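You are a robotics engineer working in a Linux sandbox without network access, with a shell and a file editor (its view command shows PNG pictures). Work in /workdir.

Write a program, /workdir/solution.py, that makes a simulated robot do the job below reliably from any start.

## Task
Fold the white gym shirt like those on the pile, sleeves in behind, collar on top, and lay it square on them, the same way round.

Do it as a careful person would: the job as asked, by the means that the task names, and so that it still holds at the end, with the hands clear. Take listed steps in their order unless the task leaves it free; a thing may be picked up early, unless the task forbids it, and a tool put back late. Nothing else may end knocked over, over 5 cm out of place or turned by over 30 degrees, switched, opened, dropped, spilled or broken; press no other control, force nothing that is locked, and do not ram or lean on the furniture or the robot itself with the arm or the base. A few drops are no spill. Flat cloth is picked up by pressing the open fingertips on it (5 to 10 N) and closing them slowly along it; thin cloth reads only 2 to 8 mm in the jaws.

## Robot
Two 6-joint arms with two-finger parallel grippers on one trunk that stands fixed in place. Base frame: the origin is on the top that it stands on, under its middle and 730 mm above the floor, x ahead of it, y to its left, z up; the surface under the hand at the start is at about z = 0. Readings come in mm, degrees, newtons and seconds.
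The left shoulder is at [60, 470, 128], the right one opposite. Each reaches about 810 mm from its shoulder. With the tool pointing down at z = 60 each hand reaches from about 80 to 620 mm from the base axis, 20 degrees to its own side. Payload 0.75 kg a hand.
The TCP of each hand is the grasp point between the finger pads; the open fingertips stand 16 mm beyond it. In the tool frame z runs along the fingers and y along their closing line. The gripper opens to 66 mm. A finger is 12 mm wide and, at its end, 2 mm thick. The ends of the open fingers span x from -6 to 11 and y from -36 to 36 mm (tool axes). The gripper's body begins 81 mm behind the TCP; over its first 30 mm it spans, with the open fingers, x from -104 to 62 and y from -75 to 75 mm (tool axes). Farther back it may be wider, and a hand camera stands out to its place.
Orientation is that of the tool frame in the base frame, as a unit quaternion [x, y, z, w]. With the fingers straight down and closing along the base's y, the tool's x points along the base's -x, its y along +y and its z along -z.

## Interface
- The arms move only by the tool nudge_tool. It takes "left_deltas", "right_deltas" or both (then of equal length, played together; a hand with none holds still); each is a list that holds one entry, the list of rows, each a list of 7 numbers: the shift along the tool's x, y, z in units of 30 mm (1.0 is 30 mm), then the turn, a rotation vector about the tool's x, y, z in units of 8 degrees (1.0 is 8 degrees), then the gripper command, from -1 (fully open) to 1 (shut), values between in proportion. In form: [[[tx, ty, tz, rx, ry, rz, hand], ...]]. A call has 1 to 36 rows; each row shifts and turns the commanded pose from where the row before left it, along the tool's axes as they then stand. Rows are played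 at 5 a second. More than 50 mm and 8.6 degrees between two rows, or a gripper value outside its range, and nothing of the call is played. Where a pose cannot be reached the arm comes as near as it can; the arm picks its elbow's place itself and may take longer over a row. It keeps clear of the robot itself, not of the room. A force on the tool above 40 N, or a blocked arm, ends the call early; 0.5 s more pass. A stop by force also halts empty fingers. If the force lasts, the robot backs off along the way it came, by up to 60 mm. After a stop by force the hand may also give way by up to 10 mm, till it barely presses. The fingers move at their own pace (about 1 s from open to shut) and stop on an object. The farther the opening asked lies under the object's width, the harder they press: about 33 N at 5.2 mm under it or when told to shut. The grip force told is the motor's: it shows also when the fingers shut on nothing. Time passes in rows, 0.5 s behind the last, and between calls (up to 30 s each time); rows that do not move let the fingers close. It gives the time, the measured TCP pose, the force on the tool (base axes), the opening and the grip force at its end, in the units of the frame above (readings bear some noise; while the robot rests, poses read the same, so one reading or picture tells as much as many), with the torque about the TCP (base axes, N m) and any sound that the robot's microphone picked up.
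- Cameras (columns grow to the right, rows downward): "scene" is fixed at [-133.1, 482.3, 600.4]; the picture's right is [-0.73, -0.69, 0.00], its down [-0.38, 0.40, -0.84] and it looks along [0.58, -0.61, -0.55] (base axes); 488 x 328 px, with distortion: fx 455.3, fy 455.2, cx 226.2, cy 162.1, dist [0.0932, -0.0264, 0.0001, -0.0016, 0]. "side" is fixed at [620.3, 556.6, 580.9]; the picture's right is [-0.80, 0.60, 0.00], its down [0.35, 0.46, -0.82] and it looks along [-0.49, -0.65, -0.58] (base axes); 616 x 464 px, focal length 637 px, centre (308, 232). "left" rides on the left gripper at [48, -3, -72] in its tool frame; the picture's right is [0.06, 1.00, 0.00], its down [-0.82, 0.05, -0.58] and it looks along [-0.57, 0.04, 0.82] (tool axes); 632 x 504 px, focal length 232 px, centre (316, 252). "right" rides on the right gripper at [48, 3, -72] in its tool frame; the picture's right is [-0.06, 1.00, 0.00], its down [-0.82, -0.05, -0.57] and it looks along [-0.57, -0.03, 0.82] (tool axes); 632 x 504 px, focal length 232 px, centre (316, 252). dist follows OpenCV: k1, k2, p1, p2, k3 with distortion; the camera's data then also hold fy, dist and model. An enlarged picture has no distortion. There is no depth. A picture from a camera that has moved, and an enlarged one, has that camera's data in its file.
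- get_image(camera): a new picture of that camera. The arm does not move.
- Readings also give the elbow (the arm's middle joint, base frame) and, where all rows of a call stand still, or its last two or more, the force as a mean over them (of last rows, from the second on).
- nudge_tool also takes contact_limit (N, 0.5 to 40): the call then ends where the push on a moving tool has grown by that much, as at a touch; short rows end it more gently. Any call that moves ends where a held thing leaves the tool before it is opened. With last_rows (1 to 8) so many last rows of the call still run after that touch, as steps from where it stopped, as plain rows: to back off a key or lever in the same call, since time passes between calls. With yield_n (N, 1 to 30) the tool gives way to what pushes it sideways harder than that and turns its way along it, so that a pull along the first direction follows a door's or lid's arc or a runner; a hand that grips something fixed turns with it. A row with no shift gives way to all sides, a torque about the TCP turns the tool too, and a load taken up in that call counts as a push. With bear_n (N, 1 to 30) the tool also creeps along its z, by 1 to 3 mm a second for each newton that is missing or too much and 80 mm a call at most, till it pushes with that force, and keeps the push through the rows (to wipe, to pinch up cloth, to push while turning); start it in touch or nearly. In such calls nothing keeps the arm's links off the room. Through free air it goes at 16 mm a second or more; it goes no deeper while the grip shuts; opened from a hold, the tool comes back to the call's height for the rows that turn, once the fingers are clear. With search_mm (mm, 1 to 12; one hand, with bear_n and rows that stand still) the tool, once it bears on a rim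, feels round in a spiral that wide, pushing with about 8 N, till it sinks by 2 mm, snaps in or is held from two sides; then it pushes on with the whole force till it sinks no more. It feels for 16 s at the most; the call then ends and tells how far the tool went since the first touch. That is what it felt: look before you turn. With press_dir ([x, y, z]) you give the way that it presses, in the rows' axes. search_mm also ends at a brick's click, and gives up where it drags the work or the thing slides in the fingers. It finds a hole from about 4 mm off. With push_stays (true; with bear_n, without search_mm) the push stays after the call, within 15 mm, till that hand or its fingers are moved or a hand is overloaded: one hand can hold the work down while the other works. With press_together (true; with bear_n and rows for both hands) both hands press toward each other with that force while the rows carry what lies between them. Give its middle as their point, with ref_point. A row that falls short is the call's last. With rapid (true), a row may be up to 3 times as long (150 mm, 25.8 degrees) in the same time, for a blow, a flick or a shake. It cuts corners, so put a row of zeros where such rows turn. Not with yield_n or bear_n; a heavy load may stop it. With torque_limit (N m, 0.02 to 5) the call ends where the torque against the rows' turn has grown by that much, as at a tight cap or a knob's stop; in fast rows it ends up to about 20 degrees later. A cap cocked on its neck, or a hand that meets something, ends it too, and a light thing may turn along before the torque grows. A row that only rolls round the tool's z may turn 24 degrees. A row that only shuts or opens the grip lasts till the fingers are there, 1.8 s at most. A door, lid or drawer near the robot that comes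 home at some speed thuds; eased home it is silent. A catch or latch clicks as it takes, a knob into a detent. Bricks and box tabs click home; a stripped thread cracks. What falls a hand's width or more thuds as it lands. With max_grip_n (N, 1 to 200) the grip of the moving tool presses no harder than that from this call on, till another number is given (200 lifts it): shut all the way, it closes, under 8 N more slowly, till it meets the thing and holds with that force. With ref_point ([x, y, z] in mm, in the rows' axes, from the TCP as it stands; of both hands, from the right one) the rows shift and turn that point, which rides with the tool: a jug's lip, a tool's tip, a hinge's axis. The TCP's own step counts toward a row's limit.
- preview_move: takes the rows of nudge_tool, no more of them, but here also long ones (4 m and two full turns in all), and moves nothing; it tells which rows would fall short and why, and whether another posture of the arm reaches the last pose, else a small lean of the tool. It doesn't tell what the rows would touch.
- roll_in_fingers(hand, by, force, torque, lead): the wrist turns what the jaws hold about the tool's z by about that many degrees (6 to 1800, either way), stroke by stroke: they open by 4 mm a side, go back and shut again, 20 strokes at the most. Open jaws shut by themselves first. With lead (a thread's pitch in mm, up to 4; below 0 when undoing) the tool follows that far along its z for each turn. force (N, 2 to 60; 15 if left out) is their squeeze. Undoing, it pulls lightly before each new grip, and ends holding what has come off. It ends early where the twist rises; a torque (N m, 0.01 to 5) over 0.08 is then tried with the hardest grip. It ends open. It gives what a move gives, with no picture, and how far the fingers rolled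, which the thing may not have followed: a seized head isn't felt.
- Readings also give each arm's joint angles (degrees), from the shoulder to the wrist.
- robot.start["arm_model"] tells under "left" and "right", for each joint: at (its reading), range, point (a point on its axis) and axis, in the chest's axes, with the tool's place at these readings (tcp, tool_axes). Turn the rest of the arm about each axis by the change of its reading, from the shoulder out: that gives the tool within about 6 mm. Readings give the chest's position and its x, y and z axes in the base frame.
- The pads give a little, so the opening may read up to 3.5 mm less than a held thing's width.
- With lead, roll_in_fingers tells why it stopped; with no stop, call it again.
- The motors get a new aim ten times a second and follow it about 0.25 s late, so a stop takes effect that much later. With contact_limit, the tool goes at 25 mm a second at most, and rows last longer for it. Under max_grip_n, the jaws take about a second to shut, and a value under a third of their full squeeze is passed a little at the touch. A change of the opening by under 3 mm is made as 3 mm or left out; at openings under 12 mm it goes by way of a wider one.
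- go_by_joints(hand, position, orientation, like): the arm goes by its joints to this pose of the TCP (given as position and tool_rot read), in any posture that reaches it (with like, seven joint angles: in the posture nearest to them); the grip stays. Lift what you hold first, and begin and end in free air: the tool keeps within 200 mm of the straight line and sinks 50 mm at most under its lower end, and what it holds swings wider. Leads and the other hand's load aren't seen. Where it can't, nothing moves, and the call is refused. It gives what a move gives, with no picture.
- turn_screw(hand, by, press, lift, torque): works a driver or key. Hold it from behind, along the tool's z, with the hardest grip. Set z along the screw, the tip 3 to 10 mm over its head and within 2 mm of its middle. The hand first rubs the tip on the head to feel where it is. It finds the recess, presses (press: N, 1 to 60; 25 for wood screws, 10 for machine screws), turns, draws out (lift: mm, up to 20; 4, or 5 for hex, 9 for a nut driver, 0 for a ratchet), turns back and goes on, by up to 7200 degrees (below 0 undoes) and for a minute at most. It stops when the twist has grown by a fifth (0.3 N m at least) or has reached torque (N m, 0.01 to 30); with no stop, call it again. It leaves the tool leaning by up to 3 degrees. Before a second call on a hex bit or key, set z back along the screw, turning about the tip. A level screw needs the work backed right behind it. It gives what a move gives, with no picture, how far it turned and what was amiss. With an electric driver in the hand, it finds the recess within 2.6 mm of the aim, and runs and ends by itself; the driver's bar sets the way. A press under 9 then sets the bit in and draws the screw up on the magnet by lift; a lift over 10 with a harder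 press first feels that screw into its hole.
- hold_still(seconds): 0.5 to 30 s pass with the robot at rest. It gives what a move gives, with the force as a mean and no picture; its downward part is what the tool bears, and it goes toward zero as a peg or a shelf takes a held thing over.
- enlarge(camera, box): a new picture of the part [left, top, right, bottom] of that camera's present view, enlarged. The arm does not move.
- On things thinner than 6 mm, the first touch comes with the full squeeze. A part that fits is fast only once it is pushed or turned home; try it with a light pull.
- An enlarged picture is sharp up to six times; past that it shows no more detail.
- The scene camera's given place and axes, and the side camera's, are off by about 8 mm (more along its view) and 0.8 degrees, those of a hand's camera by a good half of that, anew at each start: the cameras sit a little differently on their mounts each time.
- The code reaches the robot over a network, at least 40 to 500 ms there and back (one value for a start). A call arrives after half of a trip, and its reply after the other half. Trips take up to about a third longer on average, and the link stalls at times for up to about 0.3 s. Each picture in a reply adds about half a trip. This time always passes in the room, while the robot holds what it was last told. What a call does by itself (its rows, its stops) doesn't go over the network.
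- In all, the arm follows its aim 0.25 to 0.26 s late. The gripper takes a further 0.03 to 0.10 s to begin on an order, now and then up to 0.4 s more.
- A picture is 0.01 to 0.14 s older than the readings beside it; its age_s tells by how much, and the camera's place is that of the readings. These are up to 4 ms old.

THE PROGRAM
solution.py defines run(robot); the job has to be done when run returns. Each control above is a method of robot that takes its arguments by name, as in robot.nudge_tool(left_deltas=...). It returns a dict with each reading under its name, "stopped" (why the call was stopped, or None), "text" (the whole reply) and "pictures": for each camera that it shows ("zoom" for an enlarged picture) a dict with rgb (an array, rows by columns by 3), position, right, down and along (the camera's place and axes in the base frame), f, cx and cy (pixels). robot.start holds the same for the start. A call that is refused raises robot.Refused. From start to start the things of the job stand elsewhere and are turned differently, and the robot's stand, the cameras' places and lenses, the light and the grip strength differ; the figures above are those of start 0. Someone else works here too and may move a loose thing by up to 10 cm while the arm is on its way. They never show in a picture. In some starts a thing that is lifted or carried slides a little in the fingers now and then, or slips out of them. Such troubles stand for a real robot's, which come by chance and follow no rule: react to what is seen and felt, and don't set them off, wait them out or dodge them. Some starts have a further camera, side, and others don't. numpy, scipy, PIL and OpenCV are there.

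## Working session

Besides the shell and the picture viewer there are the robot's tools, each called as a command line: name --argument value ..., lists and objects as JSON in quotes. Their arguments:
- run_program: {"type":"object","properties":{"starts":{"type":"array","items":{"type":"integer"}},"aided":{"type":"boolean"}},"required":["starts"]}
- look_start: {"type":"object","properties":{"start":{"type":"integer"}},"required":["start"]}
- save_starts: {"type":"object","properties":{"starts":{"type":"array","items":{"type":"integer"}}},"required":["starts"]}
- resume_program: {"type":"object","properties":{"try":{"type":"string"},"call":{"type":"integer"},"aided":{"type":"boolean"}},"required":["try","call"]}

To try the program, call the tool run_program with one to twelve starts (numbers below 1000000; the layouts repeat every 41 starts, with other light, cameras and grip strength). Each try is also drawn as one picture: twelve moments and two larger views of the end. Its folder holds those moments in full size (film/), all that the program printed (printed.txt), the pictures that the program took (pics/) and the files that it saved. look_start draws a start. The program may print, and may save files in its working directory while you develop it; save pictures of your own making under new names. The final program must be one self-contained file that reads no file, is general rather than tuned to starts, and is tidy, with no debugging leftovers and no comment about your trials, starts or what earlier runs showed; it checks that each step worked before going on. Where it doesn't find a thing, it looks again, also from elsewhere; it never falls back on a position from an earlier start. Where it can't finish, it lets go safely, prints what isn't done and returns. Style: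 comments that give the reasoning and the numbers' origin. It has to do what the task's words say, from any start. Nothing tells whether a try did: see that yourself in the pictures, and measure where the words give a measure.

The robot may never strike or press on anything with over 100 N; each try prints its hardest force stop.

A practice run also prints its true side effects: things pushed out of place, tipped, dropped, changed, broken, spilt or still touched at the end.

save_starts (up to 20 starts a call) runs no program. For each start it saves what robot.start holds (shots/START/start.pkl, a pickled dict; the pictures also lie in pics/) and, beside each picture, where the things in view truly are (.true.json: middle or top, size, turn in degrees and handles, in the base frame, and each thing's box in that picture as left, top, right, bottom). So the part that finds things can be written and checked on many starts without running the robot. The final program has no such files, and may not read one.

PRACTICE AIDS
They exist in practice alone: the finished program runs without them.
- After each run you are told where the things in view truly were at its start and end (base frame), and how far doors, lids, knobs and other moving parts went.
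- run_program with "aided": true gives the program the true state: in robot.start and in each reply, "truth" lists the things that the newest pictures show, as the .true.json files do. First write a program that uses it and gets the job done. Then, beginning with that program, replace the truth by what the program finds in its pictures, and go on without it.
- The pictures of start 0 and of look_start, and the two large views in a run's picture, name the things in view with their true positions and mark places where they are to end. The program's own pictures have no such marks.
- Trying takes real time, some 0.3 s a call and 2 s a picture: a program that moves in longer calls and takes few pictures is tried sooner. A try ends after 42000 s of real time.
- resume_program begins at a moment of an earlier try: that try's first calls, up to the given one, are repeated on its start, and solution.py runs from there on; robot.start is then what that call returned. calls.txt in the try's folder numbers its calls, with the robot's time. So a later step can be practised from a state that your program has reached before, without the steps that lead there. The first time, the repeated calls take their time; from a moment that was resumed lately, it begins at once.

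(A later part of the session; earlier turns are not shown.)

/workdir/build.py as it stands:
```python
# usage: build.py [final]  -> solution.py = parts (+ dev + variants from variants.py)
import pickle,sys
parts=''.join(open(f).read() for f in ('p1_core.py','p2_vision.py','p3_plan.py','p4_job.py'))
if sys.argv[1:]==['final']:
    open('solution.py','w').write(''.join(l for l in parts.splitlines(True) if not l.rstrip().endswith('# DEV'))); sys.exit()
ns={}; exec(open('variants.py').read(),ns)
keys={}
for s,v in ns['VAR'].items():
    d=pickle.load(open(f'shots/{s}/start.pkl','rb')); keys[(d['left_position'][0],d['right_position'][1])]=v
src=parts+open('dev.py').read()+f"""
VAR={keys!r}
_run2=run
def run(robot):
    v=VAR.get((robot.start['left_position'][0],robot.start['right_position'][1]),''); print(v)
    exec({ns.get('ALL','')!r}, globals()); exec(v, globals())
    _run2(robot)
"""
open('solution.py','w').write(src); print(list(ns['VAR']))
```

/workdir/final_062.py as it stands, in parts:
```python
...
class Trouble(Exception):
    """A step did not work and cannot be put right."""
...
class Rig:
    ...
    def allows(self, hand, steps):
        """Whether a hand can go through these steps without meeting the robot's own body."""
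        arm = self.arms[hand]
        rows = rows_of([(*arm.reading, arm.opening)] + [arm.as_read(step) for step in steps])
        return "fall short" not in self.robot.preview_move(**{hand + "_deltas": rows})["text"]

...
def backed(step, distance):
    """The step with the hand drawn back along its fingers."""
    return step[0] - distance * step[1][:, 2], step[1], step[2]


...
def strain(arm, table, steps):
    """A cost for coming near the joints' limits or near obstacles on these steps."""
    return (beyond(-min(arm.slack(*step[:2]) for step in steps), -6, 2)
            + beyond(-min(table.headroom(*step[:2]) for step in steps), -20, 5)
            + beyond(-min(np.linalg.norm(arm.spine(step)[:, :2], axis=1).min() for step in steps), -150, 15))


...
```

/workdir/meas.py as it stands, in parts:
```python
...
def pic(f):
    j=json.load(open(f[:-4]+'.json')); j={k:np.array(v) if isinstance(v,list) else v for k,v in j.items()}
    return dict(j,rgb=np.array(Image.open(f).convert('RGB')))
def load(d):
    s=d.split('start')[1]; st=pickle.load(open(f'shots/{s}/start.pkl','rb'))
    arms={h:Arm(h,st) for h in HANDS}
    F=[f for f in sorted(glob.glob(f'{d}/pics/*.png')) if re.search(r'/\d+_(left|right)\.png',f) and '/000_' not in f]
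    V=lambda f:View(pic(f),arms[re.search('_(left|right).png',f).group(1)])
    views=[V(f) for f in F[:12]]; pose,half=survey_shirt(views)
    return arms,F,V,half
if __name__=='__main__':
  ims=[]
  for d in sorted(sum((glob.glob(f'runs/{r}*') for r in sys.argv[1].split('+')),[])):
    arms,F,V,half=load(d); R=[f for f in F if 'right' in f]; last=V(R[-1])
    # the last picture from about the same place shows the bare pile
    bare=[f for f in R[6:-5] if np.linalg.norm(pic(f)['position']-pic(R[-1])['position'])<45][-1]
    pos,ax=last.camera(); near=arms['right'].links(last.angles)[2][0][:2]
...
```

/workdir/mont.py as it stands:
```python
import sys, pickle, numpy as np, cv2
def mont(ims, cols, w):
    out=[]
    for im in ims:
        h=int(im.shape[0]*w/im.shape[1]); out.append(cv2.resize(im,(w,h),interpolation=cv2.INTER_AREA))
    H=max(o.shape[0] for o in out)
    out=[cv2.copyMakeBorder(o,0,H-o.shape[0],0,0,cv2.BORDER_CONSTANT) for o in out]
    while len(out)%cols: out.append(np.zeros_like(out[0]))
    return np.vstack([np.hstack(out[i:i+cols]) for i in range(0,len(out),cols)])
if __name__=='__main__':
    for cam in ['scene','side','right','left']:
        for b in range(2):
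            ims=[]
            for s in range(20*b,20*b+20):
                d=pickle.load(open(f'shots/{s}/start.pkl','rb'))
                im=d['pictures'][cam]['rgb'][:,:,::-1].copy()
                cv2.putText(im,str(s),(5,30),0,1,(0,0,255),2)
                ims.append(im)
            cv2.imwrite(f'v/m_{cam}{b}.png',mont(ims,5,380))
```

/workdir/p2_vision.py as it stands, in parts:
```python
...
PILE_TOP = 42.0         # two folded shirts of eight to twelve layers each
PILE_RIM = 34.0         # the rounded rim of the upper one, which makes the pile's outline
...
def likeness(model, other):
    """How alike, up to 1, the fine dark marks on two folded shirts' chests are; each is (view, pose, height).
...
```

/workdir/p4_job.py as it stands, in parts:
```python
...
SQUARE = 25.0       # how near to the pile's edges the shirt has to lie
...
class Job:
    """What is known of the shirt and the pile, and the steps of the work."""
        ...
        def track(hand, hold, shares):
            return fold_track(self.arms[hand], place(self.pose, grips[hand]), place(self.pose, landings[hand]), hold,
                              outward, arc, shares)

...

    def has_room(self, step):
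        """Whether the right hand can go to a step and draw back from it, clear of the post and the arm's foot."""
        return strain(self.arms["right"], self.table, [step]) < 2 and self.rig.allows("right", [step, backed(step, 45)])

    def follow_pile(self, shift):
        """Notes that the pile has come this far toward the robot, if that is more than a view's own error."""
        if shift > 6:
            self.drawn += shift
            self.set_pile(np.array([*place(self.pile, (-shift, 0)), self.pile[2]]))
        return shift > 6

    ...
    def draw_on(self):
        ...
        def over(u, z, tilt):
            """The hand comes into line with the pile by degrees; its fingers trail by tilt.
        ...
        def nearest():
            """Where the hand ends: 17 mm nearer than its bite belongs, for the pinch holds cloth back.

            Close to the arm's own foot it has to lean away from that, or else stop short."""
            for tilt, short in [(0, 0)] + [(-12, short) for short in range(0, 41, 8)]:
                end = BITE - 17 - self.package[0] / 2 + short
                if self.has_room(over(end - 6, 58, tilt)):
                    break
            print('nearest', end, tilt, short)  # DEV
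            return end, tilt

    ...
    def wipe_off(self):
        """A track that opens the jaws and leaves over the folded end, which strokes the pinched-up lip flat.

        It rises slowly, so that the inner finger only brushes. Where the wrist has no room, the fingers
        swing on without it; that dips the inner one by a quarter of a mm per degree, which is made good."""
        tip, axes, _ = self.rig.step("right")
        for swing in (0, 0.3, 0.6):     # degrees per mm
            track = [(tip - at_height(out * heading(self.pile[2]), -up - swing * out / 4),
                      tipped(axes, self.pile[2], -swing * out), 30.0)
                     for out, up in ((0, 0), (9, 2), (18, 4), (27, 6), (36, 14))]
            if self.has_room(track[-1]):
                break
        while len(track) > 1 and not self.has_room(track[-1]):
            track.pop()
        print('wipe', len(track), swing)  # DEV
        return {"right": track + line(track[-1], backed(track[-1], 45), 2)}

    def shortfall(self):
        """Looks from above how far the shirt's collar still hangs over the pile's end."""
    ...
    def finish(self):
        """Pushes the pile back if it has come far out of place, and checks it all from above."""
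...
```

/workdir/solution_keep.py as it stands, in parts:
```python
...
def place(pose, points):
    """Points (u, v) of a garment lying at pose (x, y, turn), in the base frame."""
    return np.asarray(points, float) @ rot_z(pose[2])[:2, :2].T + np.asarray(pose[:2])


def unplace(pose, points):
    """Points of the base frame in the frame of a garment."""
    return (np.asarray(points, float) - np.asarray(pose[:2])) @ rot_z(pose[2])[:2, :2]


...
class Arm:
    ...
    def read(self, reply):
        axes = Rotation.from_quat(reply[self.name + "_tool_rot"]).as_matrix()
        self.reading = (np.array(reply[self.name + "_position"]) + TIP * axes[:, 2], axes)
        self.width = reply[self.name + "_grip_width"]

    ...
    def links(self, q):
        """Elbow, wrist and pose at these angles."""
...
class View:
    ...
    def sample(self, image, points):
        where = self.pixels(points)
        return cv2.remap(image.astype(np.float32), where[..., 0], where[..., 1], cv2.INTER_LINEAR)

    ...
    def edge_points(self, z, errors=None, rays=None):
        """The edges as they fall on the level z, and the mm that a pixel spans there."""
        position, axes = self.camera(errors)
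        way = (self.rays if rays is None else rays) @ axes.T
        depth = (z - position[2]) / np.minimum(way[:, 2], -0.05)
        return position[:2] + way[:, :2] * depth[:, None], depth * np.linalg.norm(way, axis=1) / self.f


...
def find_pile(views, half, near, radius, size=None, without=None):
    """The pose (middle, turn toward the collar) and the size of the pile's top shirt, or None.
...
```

View /workdir/runs/070_start186406/film.png

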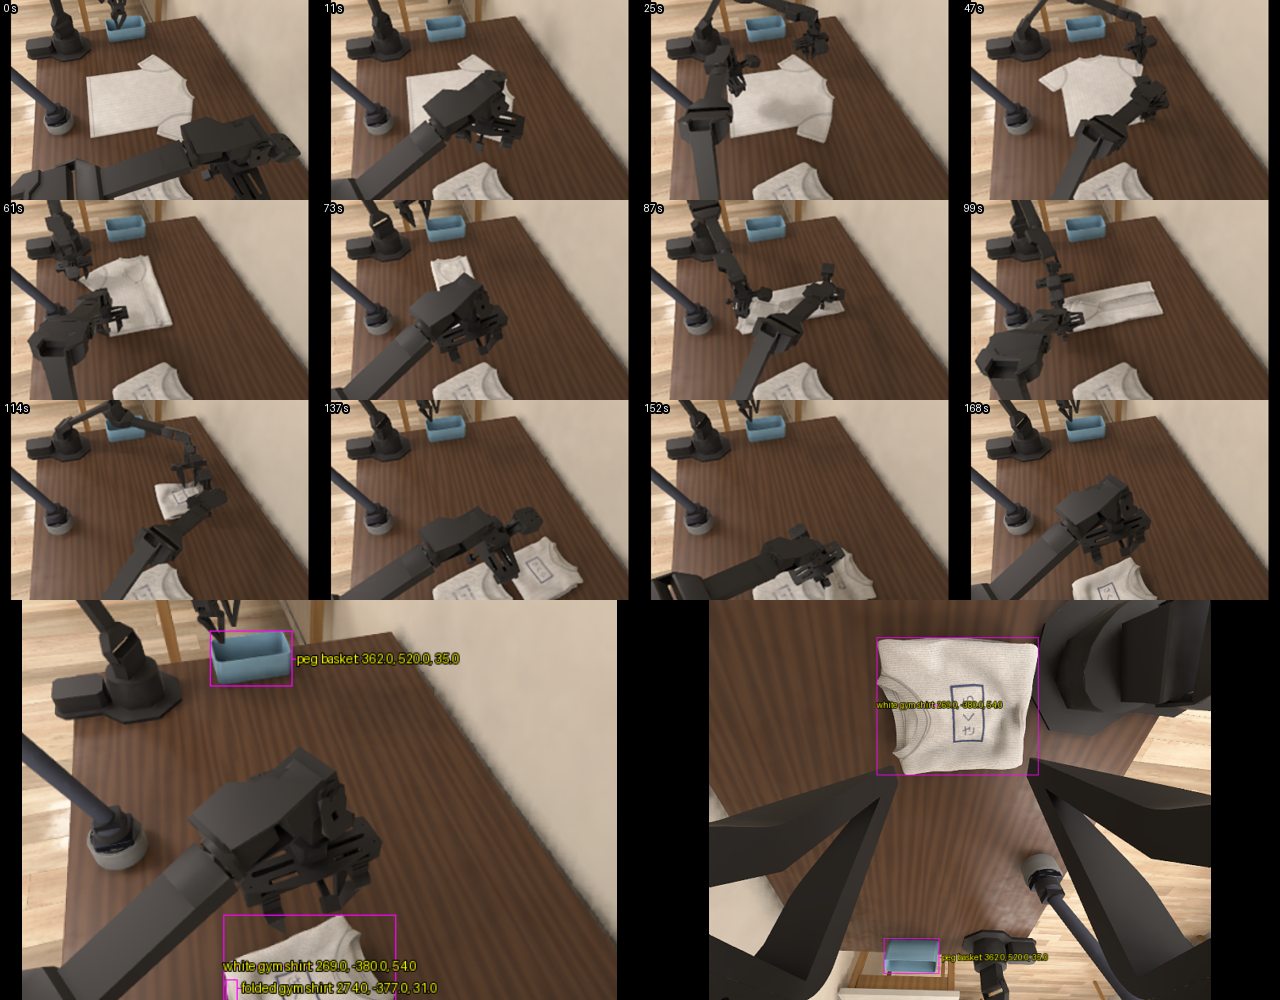

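```bash
cd /workdir && cat > ck.py <<'EOF'
# ck.py : end measures on the stored clean runs
import sys
exec(open('meas.py').read().split("if __name__")[0])
from multiprocessing import Pool
def overhang(pile,size,view,side,z,most,percentile=50):
    frame = (*pile[:2], pile[2] + 90 * side)
    points = unplace(frame, view.edge_points(z)[0])
    out = unplace(frame, view.edge_points(z, rays=view.rays + view.outward)[0]) - points
    past = points[:, 0] - size[side % 2] / 2
    facing = ((out[:, 0] > abs(out[:, 1])) & (past > -60) & (past < most) & (abs(points[:, 1]) < size[1 - side % 2] / 2 - 10))
    return float(np.percentile(past[facing], percentile)) if facing.sum() > 10 else np.nan
def match(model,other):
    def marks(view, pose, z, more):
        patch = np.stack(np.meshgrid(np.arange(-55 - more, 25 + more, 2.0), np.arange(-54 - more, 54 + more, 2.0)), -1)
        light = view.sample(view.light, np.dstack([place(pose, patch), np.full(patch.shape[:2], z)]))
        return ndimage.gaussian_filter(1 - light / (ndimage.grey_closing(light, 5) + 1e-6), 1.5)
    view,pose,z=other; best=[]
    for turn in range(-12,13,4):
        _,a,_,at=cv2.minMaxLoc(cv2.matchTemplate(marks(view, pose + (0, 0, turn), z, 40), marks(*model, 0), cv2.TM_CCOEFF_NORMED))
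        best.append((a,2*at[0]-40,2*at[1]-40,turn))
    return max(best)
def one(d):
    try:
        arms,F,V,half=load(d); R=[f for f in F if 'right' in f]; last=V(R[-1]); views=[V(f) for f in F[:12]]
        near=arms['right'].links(last.angles)[2][0][:2]
        p0,size=find_pile(views,half,near,90)
        B=[f for f in R[6:-5] if np.linalg.norm(pic(f)['position']-pic(R[-1])['position'])<45]
        b=V(B[-1]); pile,_=find_pile([b],half,p0,160,size)
        c0=overhang(pile,size,b,0,34,20,90); s=[overhang(pile,size,last,k,54,150,90) for k in range(4)]
        m=match((b,pile,42),(last,pile,66))
        return '%-16s size %3.0f %3.0f c0 %3.0f seen %3.0f %3.0f %3.0f %3.0f near50 top %3.0f rim %3.0f like %.2f du %3d dv %3d turn %3d  c-du %3.0f'%(d[5:],*size,c0,*s,overhang(pile,size,last,2,54,150),overhang(pile,size,last,2,34,150),*m,s[0]-m[1])
    except Exception as e: return f'{d} {e!r}'
if __name__=='__main__':
    D=sorted(sum((glob.glob(f'runs/{r}*') for r in sys.argv[1].split('+')),[]))
    with Pool(3) as p:
        for l in p.imap(one,D): print(l,flush=True)
EOF
nproc; (OMP_NUM_THREADS=1 nohup python3 ck.py 062+066+068+070 > v/ck.txt 2>&1 &)
cat > solution.py <<'EOF'
def run(robot):
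    print(robot.start["text"])
    print(robot.hold_still(seconds=1.0)["text"])
    for c in ("right", "left", "scene"):
        robot.get_image(camera=c)
EOF
```

```text
2
```

resume_program --try "070_start186406" --call 120

```text
start 186406: the program ran to its end; ended at 167 s after 4 calls; force stops 0; side effects: gym shirt is still touched; picture: runs/072_start186406/film.png
truly, at the start (base frame, mm): white gym shirt middle [344.0, 62.0, 2.0], its own corners (two of the hem, then the upper outer ends) [[106.0, -95.0, 2.0], [120.0, 238.0, 2.0], [470.0, 309.0, 3.0], [448.0, -195.0, 3.0]], the middle of its top edge [547.0, 53.0, 2.0], 100% lying open; folded gym shirt middle [274.0, -377.0, 31.0], turned -79.0 degrees; folded gym shirt middle [288.0, -376.0, 10.0], turned -82.0 degrees; peg basket middle [362.0, 520.0, 35.0], turned -90.0 degrees
truly, at the end (base frame, mm): white gym shirt middle [269.0, -380.0, 54.0], its own corners (two of the hem, then the upper outer ends) [[353.0, -345.0, 53.0], [355.0, -401.0, 51.0], [276.0, -403.0, 46.0], [312.0, -430.0, 55.0]], the middle of its top edge [378.0, -360.0, 43.0], 27% lying open; folded gym shirt middle [274.0, -377.0, 31.0], turned -79.0 degrees; folded gym shirt middle [288.0, -376.0, 10.0], turned -82.0 degrees; peg basket middle [362.0, 520.0, 35.0], turned -90.0 degrees
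t: 164.6
left_position: [291.6, 335.3, 240.3]
left_tool_rot: [0.242, 0.966, -0.015, 0.095]
left_ft_force: [-0.4, -0.7, 1.7]
left_moment: [0.1, 0.11, 0.0]
left_grip_width: 65.9
left_finger_force: 0.1
left_joint angles: [31.4, -24.4, 0.0, 112.4, -1.6, 81.2, 3.4]
left_elbow: [0.9, 506.0, 425.8]
right_position: [180.6, -388.9, 70.3]
right_tool_rot: [0.712, -0.699, -0.043, 0.052]
right_ft_force: [5.0, 2.0, 0.5]
right_moment: [-0.03, 0.11, 0.01]
right_grip_width: 30.2
right_finger_force: 0.2
right_joint angles: [29.8, -28.0, 0.0, 148.7, 3.3, 66.6, -62.8]
right_elbow: [-16.9, -513.9, 421.1]
right joints allow a turn about the tool's z of: [230.0, -110.0]
chest position: [-0.2, 0.1, 128.0]
chest axes: [[1.0, 0.0, 0.0], [0.0, 1.0, 0.0], [0.0, 0.0, 1.0]]
stops so far: 1
stopped in row 4 (right hand): the arm was blocked (arm near the robot's body); the commanded pose is now the measured one
t: 166.2
left_position: [291.7, 335.4, 240.2]
left_tool_rot: [0.241, 0.966, -0.015, 0.095]
left_ft_force: [0.2, -0.3, 0.6]
left_mean force: [0.46, -0.86, 0.75]
left_moment: [0.09, 0.14, 0.04]
left_grip_width: 65.9
left_finger_force: 0.0
left_joint angles: [31.4, -24.4, 0.0, 112.4, -1.6, 81.1, 3.4]
left_elbow: [0.9, 506.0, 425.8]
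right_position: [180.5, -389.2, 70.0]
right_tool_rot: [0.712, -0.699, -0.042, 0.053]
right_ft_force: [3.8, 2.3, 0.1]
right_mean force: [4.23, 1.41, 0.48]
right_moment: [-0.03, 0.12, 0.05]
right_grip_width: 30.2
right_finger_force: 0.2
right_joint angles: [29.8, -28.1, 0.0, 148.7, 3.2, 66.5, -62.8]
right_elbow: [-16.9, -513.9, 421.1]
chest position: [-0.2, 0.1, 128.0]
chest axes: [[1.0, 0.0, 0.0], [0.0, 1.0, 0.0], [0.0, 0.0, 1.0]]
stops so far: 1
```

```bash
cd /workdir && cp final_062.py solution.py; cat v/ck.txt; ls runs | tail -2
```

```text
062_start221103  size 224 179 c0  -6 seen   1  15   7   1 near50 top   5 rim  12 like 0.64 du   4 dv   2 turn   0  c-du  -3
062_start233962  size 221 179 c0  -3 seen   0   6   7   7 near50 top   2 rim   9 like 0.66 du   8 dv  -4 turn  -4  c-du  -8
062_start236565  size 220 180 c0  -4 seen   4   2   8   7 near50 top   3 rim  10 like 0.68 du   8 dv  -6 turn  -4  c-du  -4
062_start255459  size 220 183 c0  -4 seen   0   6  13   6 near50 top  10 rim  18 like 0.68 du   4 dv  -2 turn  -4  c-du  -4
062_start323984  size 221 178 c0  -4 seen   1   8   8   6 near50 top   4 rim  11 like 0.73 du   6 dv  -8 turn   0  c-du  -5
062_start420422  size 221 179 c0  -4 seen   2   4   7   6 near50 top   4 rim  11 like 0.71 du   8 dv  -4 turn  -4  c-du  -6
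062_start482050  size 221 178 c0  -4 seen   7   7   5   4 near50 top   2 rim   8 like 0.67 du  14 dv   0 turn  -8  c-du  -7
062_start628452  size 220 178 c0  -4 seen  -0   9   6   7 near50 top   5 rim  12 like 0.68 du   4 dv   2 turn  -4  c-du  -4
062_start686650  size 221 178 c0  -4 seen   2   8   5  12 near50 top   3 rim   9 like 0.62 du   6 dv  -4 turn  -8  c-du  -4
062_start776983  size 220 177 c0  -5 seen   2   5   4   7 near50 top  -0 rim   7 like 0.78 du   8 dv  -6 turn  -4  c-du  -6
062_start905372  size 222 180 c0  -4 seen   4   6   7   9 near50 top   6 rim  14 like 0.76 du  12 dv  -2 turn  -4  c-du  -8
062_start91595   size 219 182 c0  -4 seen   4   7  11   9 near50 top   9 rim  15 like 0.69 du  10 dv  -4 turn  -8  c-du  -6
066_start131993  size 221 180 c0  -4 seen   7   4   5  10 near50 top   2 rim   9 like 0.71 du  10 dv  -2 turn  -8  c-du  -3
066_start251593  size 223 182 c0  -4 seen  -3   9  13  10 near50 top  12 rim  20 like 0.77 du   2 dv  -4 turn  -8  c-du  -5
066_start334935  size 219 180 c0  -3 seen   4  14  13   0 near50 top   7 rim  15 like 0.71 du   6 dv  -2 turn   0  c-du  -2
066_start348142  size 222 182 c0  -5 seen  -6  12  10   7 near50 top   8 rim  15 like 0.74 du  -8 dv   0 turn  -4  c-du   2
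066_start399144  size 221 177 c0  -4 seen   0  11   5   4 near50 top   2 rim   8 like 0.71 du   2 dv  -6 turn  -4  c-du  -2
066_start423246  size 221 181 c0  -3 seen   9  11   3  10 near50 top  -3 rim   3 like 0.70 du  12 dv  -4 turn  -4  c-du  -3
066_start587945  size 221 179 c0  -4 seen   4   6  -1   6 near50 top  -2 rim   5 like 0.74 du  14 dv  -2 turn  -4  c-du -10
066_start602871  size 220 178 c0  -4 seen  11   7   6   3 near50 top   4 rim  10 like 0.70 du  14 dv   2 turn  -4  c-du  -3
066_start633591  size 220 179 c0  -4 seen  -2   2   7  12 near50 top   5 rim  12 like 0.63 du   4 dv  -8 turn  -8  c-du  -6
066_start669012  size 220 178 c0  -4 seen  -1  16  16   3 near50 top  12 rim  20 like 0.78 du   4 dv   0 turn   0  c-du  -5
066_start757036  size 221 180 c0  -3 seen   7   4   6  12 near50 top   1 rim   8 like 0.71 du  12 dv  -4 turn  -8  c-du  -5
066_start99220   size 221 179 c0  -4 seen   5   6   4   6 near50 top   4 rim  10 like 0.76 du  10 dv  -4 turn  -4  c-du  -5
068_start175992  size 220 179 c0  -4 seen  12   1  -1   4 near50 top  -3 rim   3 like 0.66 du  16 dv  -8 turn  -8  c-du  -4
068_start228766  size 219 179 c0  -4 seen   1   1   9   1 near50 top   6 rim  12 like 0.71 du   8 dv  -2 turn  -4  c-du  -7
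068_start492312  size 221 178 c0  -4 seen   7  12  -1   6 near50 top  -5 rim   1 like 0.63 du   8 dv   0 turn  -8  c-du  -1
068_start551437  size 224 181 c0  -5 seen   6   9   1  11 near50 top  -0 rim   6 like 0.70 du  16 dv  -6 turn  -4  c-du -10
068_start619339  size 221 182 c0  -5 seen   5   8   4  14 near50 top  -0 rim   6 like 0.69 du  14 dv  -8 turn  -8  c-du  -9
068_start706162  size 219 178 c0  -4 seen   6  10   6   1 near50 top   4 rim  10 like 0.67 du  10 dv  -2 turn  -4  c-du  -4
068_start951109  size 221 183 c0  -4 seen  -6  11  10  10 near50 top   7 rim  14 like 0.61 du  -6 dv  -4 turn  -4  c-du   0
068_start963975  size 225 178 c0  -7 seen  -7   0  10  11 near50 top   7 rim  14 like 0.69 du  -4 dv -12 turn  -4  c-du  -3
068_start966104  size 219 178 c0  -3 seen  -0  11   3   2 near50 top  -1 rim   6 like 0.74 du   6 dv   0 turn  -4  c-du  -6
068_start97479   size 221 179 c0  -5 seen   9   6   5   2 near50 top   3 rim  10 like 0.71 du  14 dv   4 turn  -4  c-du  -5
068_start982386  size 221 177 c0  -5 seen  -4   5  15   7 near50 top  14 rim  21 like 0.71 du   0 dv   4 turn  -4  c-du  -4
068_start982390  size 223 178 c0  -5 seen   1   3   5   6 near50 top  -0 rim   6 like 0.66 du  12 dv  -6 turn  -4  c-du -11
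070_start154971  size 223 183 c0  -5 seen  -6   9  13  17 near50 top  11 rim  19 like 0.66 du   0 dv  -6 turn  -8  c-du  -6
070_start16827   size 222 182 c0  -3 seen -10   4  36  11 near50 top  34 rim  41 like 0.66 du -26 dv -20 turn -12  c-du  16
070_start186406  size 219 179 c0  -4 seen   2   3  -2   9 near50 top  -2 rim   4 like 0.69 du  10 dv  -4 turn  -4  c-du  -8
070_start287081  size 221 181 c0  -5 seen  -2  12  11   4 near50 top  10 rim  18 like 0.74 du   2 dv   6 turn  -4  c-du  -4
070_start36122   size 220 183 c0  -3 seen  -2  16  17  -1 near50 top  10 rim  17 like 0.71 du   2 dv   4 turn   0  c-du  -4
070_start45753   size 220 177 c0  -4 seen   2   7  11   2 near50 top   8 rim  15 like 0.69 du   6 dv  -2 turn  -4  c-du  -4
070_start501688  size 221 180 c0  -4 seen   6   6  11  10 near50 top   8 rim  16 like 0.65 du  12 dv  -2 turn  -4  c-du  -6
070_start520119  size 220 182 c0  -4 seen  -1   1  16  24 near50 top  12 rim  19 like 0.65 du   6 dv -10 turn  -8  c-du  -7
070_start682482  size 221 181 c0  -5 seen   6  13   6   9 near50 top   5 rim  12 like 0.71 du  10 dv  -6 turn  -8  c-du  -4
070_start713931  size 222 179 c0  -4 seen   5   5   5  10 near50 top   2 rim   9 like 0.65 du   6 dv  -6 turn  -8  c-du  -1
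070_start862224  size 220 179 c0  -4 seen   4   0  12   8 near50 top   9 rim  16 like 0.72 du  10 dv  -4 turn  -4  c-du  -6
070_start957945  size 220 179 c0  -3 seen  -2  16  10   6 near50 top   5 rim  12 like 0.73 du   2 dv   0 turn  -4  c-du  -4
070_start957945
072_start186406
```

```bash
cd /workdir && cp p2_vision.py old_p2_run070.py && cp p4_job.py old_p4_run070.py && grep -n -A12 "^def likeness" p2_vision.py && grep -n -A14 "def shortfall" p4_job.py && grep -n -A20 "def finish" p4_job.py && grep -n "likeness" *.py | grep -v "^old_\|^final\|^solution"
```

```text
311:def likeness(model, other):
312-    """How alike, up to 1, the fine dark marks on two folded shirts' chests are; each is (view, pose, height).
313-
314-    The other may lie up to 30 mm and 12 degrees off its pose."""
315-    def marks(view, pose, z, more):
316-        patch = np.stack(np.meshgrid(np.arange(-55 - more, 25 + more, 2.0), np.arange(-54 - more, 54 + more, 2.0)), -1)
317-        light = view.sample(view.light, np.dstack([place(pose, patch), np.full(patch.shape[:2], z)]))
318-        return ndimage.gaussian_filter(1 - light / (ndimage.grey_closing(light, 5) + 1e-6), 1.5)
319-
320-    view, pose, z = other
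321-    return max(cv2.matchTemplate(marks(view, pose + (0, 0, turn), z, 30), marks(*model, 0), cv2.TM_CCOEFF_NORMED).max()
322-               for turn in range(-12, 13, 4))
323-
630:    def shortfall(self):
631-        """Looks from above how far the shirt's collar still hangs over the pile's end."""
632-        short = 0.0
633-        self.views = self.snap(["right"])
634-        # The shirt was let go at the pile's near end, so white well beyond that is the pile itself.
635-        beyond_end = self.overhang(self.views[0], 2, PILE_RIM, 150) or 0.0
636-        if beyond_end > 20:
637-            self.follow_pile(beyond_end)
638-        for _ in range(2):      # the farther the edge hangs over, the lower it lies
639-            z = np.interp(short, (10, 70), (PILE_TOP + self.radius, self.radius))
640-            short = self.overhang(self.views[0], 0, z, self.package[0] + GAP, 90) or 0.0
641-        return short
642-
643-    def lay(self):
644-        """Lays the folded shirt on the pile; where it slips or falls short, it is taken up again."""
668:    def finish(self):
669-        """Pushes the pile back if it has come far out of place, and checks it all from above."""
670-        if self.drawn > 30 and self.shove(-self.size[0] / 2, self.drawn - self.size[0] / 2):
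671-            self.rig.travel({"right": self.over_pile()}, height=140)
672-            self.views = self.snap(["right"])
673-            # The pile is taken to have gone as far as its near end is seen to have.
674-            back = -(self.overhang(self.views[0], 2, PILE_TOP, 70) or -self.drawn)
675-            self.set_pile(np.array([*place(self.pile, (back, 0)), self.pile[2]]))
676-        seen = [self.overhang(self.views[0], side, PILE_TOP + self.radius, 150, 90) for side in range(4)]
677-        seen = [past for past in seen if past is not None]
678-        if len(seen) < 3:
679-            raise Trouble("its edges are not seen")
680-        if max(seen) > SQUARE:
681-            raise Trouble(f"it reaches {max(seen):.0f} mm past an edge of the pile")
682-        # A chest that lies flat shows its print as the pile's top shirt did; a crumpled one blurs it.
683-        alike = likeness((*self.pile_seen, PILE_TOP), (self.views[0], self.pile, PILE_TOP + 2 * self.radius))
684-        print('alike %.2f' % alike)  # DEV
685-        if alike < 0.45:
686-            raise Trouble("its chest does not lie flat like those on the pile")
687-
688-    def let_go(self):
mock.py:72:likeness=lambda *a:1.; top_shift=lambda *a:0.; Job.trail=lambda *a:0.; Job.survey=survey; Job.snap=lambda self,h:[FV()]; Job.measure=lambda *a:True; Job.dev=lambda *a:None; Job.offsets=lambda s,p,r:{h:np.zeros(2) for h in p}
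p2_vision.py:311:def likeness(model, other):
p4_job.py:683:        alike = likeness((*self.pile_seen, PILE_TOP), (self.views[0], self.pile, PILE_TOP + 2 * self.radius))
t21.py:7:def likeness(a,pa,za,b,pb,zb):
t21.py:22:    print(d[5:],'smooth-final %.2f'%likeness(V(ms[1][0]),ms[1][1],22,fin,J['pile'],64),'pile-final %.2f'%likeness(pb,bare[1],42,fin,J['pile'],64),'pile-smooth %.2f'%likeness(pb,bare[1],42,V(ms[1][0]),ms[1][1],22),'pile-folded %.2f'%likeness(pb,bare[1],42,V(ms[0][0]),ms[0][1],22),flush=True)
t23.py:14:    print('%.2f'%likeness((V(bare[0]),bare[1],42),(V(n),J['pile'],66)),d[5:])
```

```bash
cd /workdir && python3 - <<'EOF'
def sub(f,a,b):
    s=open(f).read(); assert s.count(a)==1,(f,a); open(f,'w').write(s.replace(a,b))
sub('p2_vision.py','''    """How alike, up to 1, the fine dark marks on two folded shirts' chests are; each is (view, pose, height).

    The other may lie up to 30 mm and 12 degrees off its pose."""
''','''    """How alike, up to 1, the prints on two folded shirts are, and how far the other's lies toward the collar.

    Each is (view, pose, height); the other may lie up to 30 mm and 12 degrees off its pose."""
''')
sub('p2_vision.py','''    return max(cv2.matchTemplate(marks(view, pose + (0, 0, turn), z, 30), marks(*model, 0), cv2.TM_CCOEFF_NORMED).max()
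               for turn in range(-12, 13, 4))
''','''    matches = np.array([cv2.matchTemplate(marks(view, pose + (0, 0, turn), z, 30), marks(*model, 0),
                                          cv2.TM_CCOEFF_NORMED) for turn in range(-12, 13, 4)])
    return matches.max(), 2.0 * matches.max((0, 1)).argmax() - 30
''')
sub('p4_job.py','''        # The shirt was let go at the pile's near end, so white well beyond that is the pile itself.
        beyond_end = self.overhang(self.views[0], 2, PILE_RIM, 150) or 0.0
        if beyond_end > 20:
            self.follow_pile(beyond_end)
''','''        # The shirt is a little longer than the pile and reaches up to 15 mm past its near end, so only
        # white well beyond that is the pile itself, whose rim lies lower.
        if (self.overhang(self.views[0], 2, PILE_TOP + self.radius, 150) or 0.0) > SQUARE:
            self.follow_pile(self.overhang(self.views[0], 2, PILE_RIM, 150) or 0.0)
''')
sub('p4_job.py','''        alike = likeness((*self.pile_seen, PILE_TOP), (self.views[0], self.pile, PILE_TOP + 2 * self.radius))
''','''        alike, ahead = likeness((*self.pile_seen, PILE_TOP), (self.views[0], self.pile, PILE_TOP + 2 * self.radius))
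''')
sub('p4_job.py','''            raise Trouble("its chest does not lie flat like those on the pile")
''','''            raise Trouble("its chest does not lie flat like those on the pile")
        # The print also tells, to some 5 mm, where the shirt's own collar ends; white beyond it is the pile's.
        bare = (self.overhang(self.views[0], 0, PILE_RIM, 150, 90) or 0.0) - ahead
        if bare > SQUARE - 5:
            raise Trouble(f"it leaves {bare:.0f} mm of the pile's collar end bare")
''')
sub('p4_job.py','''    def has_room(self, step):
        """Whether the right hand can go to a step and draw back from it, clear of the post and the arm's foot."""
        return strain(self.arms["right"], self.table, [step]) < 2 and self.rig.allows("right", [step, backed(step, 45)])
''','''    def has_room(self, track):
        """Whether the right hand can go along a track and draw back, clear of the post and the arm's foot."""
        return (strain(self.arms["right"], self.table, track[-1:]) < 2
                and self.rig.allows("right", track + [backed(track[-1], 45)]))
''')
sub('p4_job.py','if self.has_room(over(end - 6, 58, tilt)):','if self.has_room([over(end - 6, 58, tilt)]):')
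sub('p4_job.py','            if self.has_room(track[-1]):','            if self.has_room(track):')
sub('p4_job.py','and not self.has_room(track[-1]):','and not self.has_room(track):')
sub('mock.py','likeness=lambda *a:1.;','likeness=lambda *a:(1.,0.);')
EOF
grep -n has_room p4_job.py; python3 build.py final; diff final_062.py solution.py; awk 'length>120' solution.py
cat > ck2.py <<'EOF'
# ck2.py : the built shortfall/finish on stored pictures
import sys
exec(open('meas.py').read().split("if __name__")[0]); exec(open('solution.py').read())
for d,k in [('070_start16827',-2),('070_start16827',-1),('066_start348142',-1),('068_start982386',-1),('070_start520119',-1)]:
    arms,F,V,half=load('runs/'+d); R=[f for f in F if 'right' in f]; last=V(R[k]); views=[V(f) for f in F[:12]]
    p0,size=find_pile(views,half,arms['right'].links(last.angles)[2][0][:2],90)
    b=V([f for f in R[6:-5] if np.linalg.norm(pic(f)['position']-pic(R[-1])['position'])<45][-1]); pile,_=find_pile([b],half,p0,160,size)
    j=Job.__new__(Job); j.pile,j.size,j.half,j.package,j.drawn,j.pile_seen=pile,size,half,size+10,0.,(b,pile)
    j.snap=lambda h:[last]; j.set_pile=lambda p:setattr(j,'pile',p)
    s=j.shortfall(); a=likeness((b,pile,42),(last,j.pile,66))
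    try: j.finish(); r='ok'
    except Trouble as t: r=t
    print(d,k,'short %.0f drawn %.0f'%(s,j.drawn),'like %.2f ahead %.0f'%a,'bare %.0f'%(j.overhang(last,0,34,150,90)-a[1]),r,flush=True)
EOF
time python3 ck2.py; tail -12 mock.py
```

```text
533:    def has_room(self, track):
583:                if self.has_room([over(end - 6, 58, tilt)]):
624:            if self.has_room(track):
626:        while len(track) > 1 and not self.has_room(track):
621c621
<     """How alike, up to 1, the fine dark marks on two folded shirts' chests are; each is (view, pose, height).
---
>     """How alike, up to 1, the prints on two folded shirts are, and how far the other's lies toward the collar.
623c623
<     The other may lie up to 30 mm and 12 degrees off its pose."""
---
>     Each is (view, pose, height); the other may lie up to 30 mm and 12 degrees off its pose."""
630,631c630,632
<     return max(cv2.matchTemplate(marks(view, pose + (0, 0, turn), z, 30), marks(*model, 0), cv2.TM_CCOEFF_NORMED).max()
<                for turn in range(-12, 13, 4))
---
>     matches = np.array([cv2.matchTemplate(marks(view, pose + (0, 0, turn), z, 30), marks(*model, 0),
>                                           cv2.TM_CCOEFF_NORMED) for turn in range(-12, 13, 4)])
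>     return matches.max(), 2.0 * matches.max((0, 1)).argmax() - 30
1385,1387c1386,1389
<     def has_room(self, step):
<         """Whether the right hand can go to a step and draw back from it, clear of the post and the arm's foot."""
<         return strain(self.arms["right"], self.table, [step]) < 2 and self.rig.allows("right", [step, backed(step, 45)])
---
>     def has_room(self, track):
>         """Whether the right hand can go along a track and draw back, clear of the post and the arm's foot."""
>         return (strain(self.arms["right"], self.table, track[-1:]) < 2
>                 and self.rig.allows("right", track + [backed(track[-1], 45)]))
1433c1435
<                 if self.has_room(over(end - 6, 58, tilt)):
---
>                 if self.has_room([over(end - 6, 58, tilt)]):
1471c1473
<             if self.has_room(track[-1]):
---
>             if self.has_room(track):
1473c1475
<         while len(track) > 1 and not self.has_room(track[-1]):
---
>         while len(track) > 1 and not self.has_room(track):
1481,1484c1483,1486
<         # The shirt was let go at the pile's near end, so white well beyond that is the pile itself.
<         beyond_end = self.overhang(self.views[0], 2, PILE_RIM, 150) or 0.0
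<         if beyond_end > 20:
<             self.follow_pile(beyond_end)
---
>         # The shirt is a little longer than the pile and reaches up to 15 mm past its near end, so only
>         # white well beyond that is the pile itself, whose rim lies lower.
>         if (self.overhang(self.views[0], 2, PILE_TOP + self.radius, 150) or 0.0) > SQUARE:
>             self.follow_pile(self.overhang(self.views[0], 2, PILE_RIM, 150) or 0.0)
1527c1529
<         alike = likeness((*self.pile_seen, PILE_TOP), (self.views[0], self.pile, PILE_TOP + 2 * self.radius))
---
>         alike, ahead = likeness((*self.pile_seen, PILE_TOP), (self.views[0], self.pile, PILE_TOP + 2 * self.radius))
1529a1532,1535
>         # The print also tells, to some 5 mm, where the shirt's own collar ends; white beyond it is the pile's.
>         bare = (self.overhang(self.views[0], 0, PILE_RIM, 150, 90) or 0.0) - ahead
>         if bare > SQUARE - 5:
>             raise Trouble(f"it leaves {bare:.0f} mm of the pile's collar end bare")
070_start16827 -2 short 3 drawn 0 like 0.71 ahead 8 bare 3 ok
    if hasattr(self,'sh'): self.set_pile(np.r_[place(self.pile,(self.sh,0)),self.pile[2]]); del self.sh
_sh=Job.shove
def shove(self,a,b): r=_sh(self,a,b); self.sh=b-self.size[0]/2-11; return r
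Job.shove=shove; Job.arc_test=lambda *a:None
Job.look_at_pile=lap; Job.overhang=lambda s,v,side,*a:2. if side else -10.; Job.strays=lambda s,k:{}; Job.report=lambda *a:None
likeness=lambda *a:(1.,0.); top_shift=lambda *a:0.; Job.trail=lambda *a:0.; Job.survey=survey; Job.snap=lambda self,h:[FV()]; Job.measure=lambda *a:True; Job.dev=lambda *a:None; Job.offsets=lambda s,p,r:{h:np.zeros(2) for h in p}
_pp=plan_path
def plan_path(table,polygon,a,b):
    p=_pp(table,polygon,a,b); print('   room',np.array([table.room(place(q,along_outline(polygon,10))).min() for q in p])[::2]); return p
V=len(sys.argv)>2 and sys.argv[2]=='v'
for s in (map(int,sys.argv[1].split(',')) if len(sys.argv)>1 else range(40)):
    print('==',s); b=Bot(pickle.load(open(f'shots/{s}/start.pkl','rb'))); t=time.process_time(); run(b); print('cpu %.1f sim %.0f'%(time.process_time()-t,b.t))
Traceback (most recent call last):
  File "/workdir/ck2.py", line 11, in <module>
    try: j.finish(); r='ok'
         ~~~~~~~~^^
  File "<string>", line 1516, in finish
  File "<string>", line 1338, in shove
AttributeError: 'Job' object has no attribute 'arms'

real	0m5.152s
user	0m5.628s
sys	0m0.207s
```

```bash
cd /workdir && sed -i 's/j.snap=lambda h:\[last\];/j.shove=lambda *a:False; j.snap=lambda h:[last];/' ck2.py && python3 ck2.py; timeout 200 python3 mock.py 17,20,34 2>&1 | grep -v "room\|^R\|^alike" | tail -20; python3 -m pyflakes solution.py 2>/dev/null; cp solution.py final_073.py; python3 - <<'EOF'
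import random,glob
used={int(d.split('start')[1]) for d in glob.glob('runs/*start*') if d.split('start')[1].isdigit()}|{int(d.split('/')[1]) for d in glob.glob('shots/*') if d.split('/')[1].isdigit()}
random.seed(73); out=[]
lay=[17,20]+random.sample([k for k in range(41) if k not in(17,20)],10)
for k in lay:
    while True:
        s=41*random.randrange(100,24000)+k
        if s not in used: out.append(s); break
print(out,lay)
EOF
```

```text
070_start16827 -2 short 3 drawn 0 like 0.71 ahead 8 bare 3 ok
070_start16827 -1 short 37 drawn 41 like 0.66 ahead 14 bare 25 it reaches 31 mm past an edge of the pile
066_start348142 -1 short -6 drawn 0 like 0.74 ahead -8 bare 9 ok
068_start982386 -1 short -4 drawn 0 like 0.71 ahead 0 bare 2 ok
070_start520119 -1 short -1 drawn 0 like 0.65 ahead 6 bare 1 ok
   !! call rows 9 slack 11 -20 gap 228 handgap 43 head 51 post 432 t=110
   !! call rows 4 slack 11 -20 gap 231 handgap 48 head 33 post 434 t=112
lack -247.60622319151275
beside [118.  83.] -24.077815527101052
lack -247.60622319151275
beside [-5. -3.] 3.0
PINCH {'right': 3.0}
nearest -105.6871787960928 0 0
leg 119 z 108 tw 0 sw 0 v -3 given 0.0
leg 90 z 108 tw -0 sw -0 v -0 given 0.0
leg 62 z 108 tw -0 sw -0 v 3 given 0.0
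leg 33 z 108 tw -0 sw -0 v 6 given 0.0
leg 5 z 108 tw -0 sw -0 v 8 given 0.0
leg -24 z 108 tw -0 sw -0 v 8 given 0.0
leg -52 z 108 tw -0 sw -0 v 7 given 0.0
leg -80 z 108 tw -0 sw -0 v 5 given 0.0
wipe 5 0
short -10.0
The shirt lies folded on the pile.
cpu 2.5 sim 161
[699887, 676520, 275784, 609841, 152431, 33816, 346830, 557098, 38233, 562442, 477255, 753346] [17, 20, 18, 7, 34, 32, 11, 31, 21, 4, 15, 12]
```

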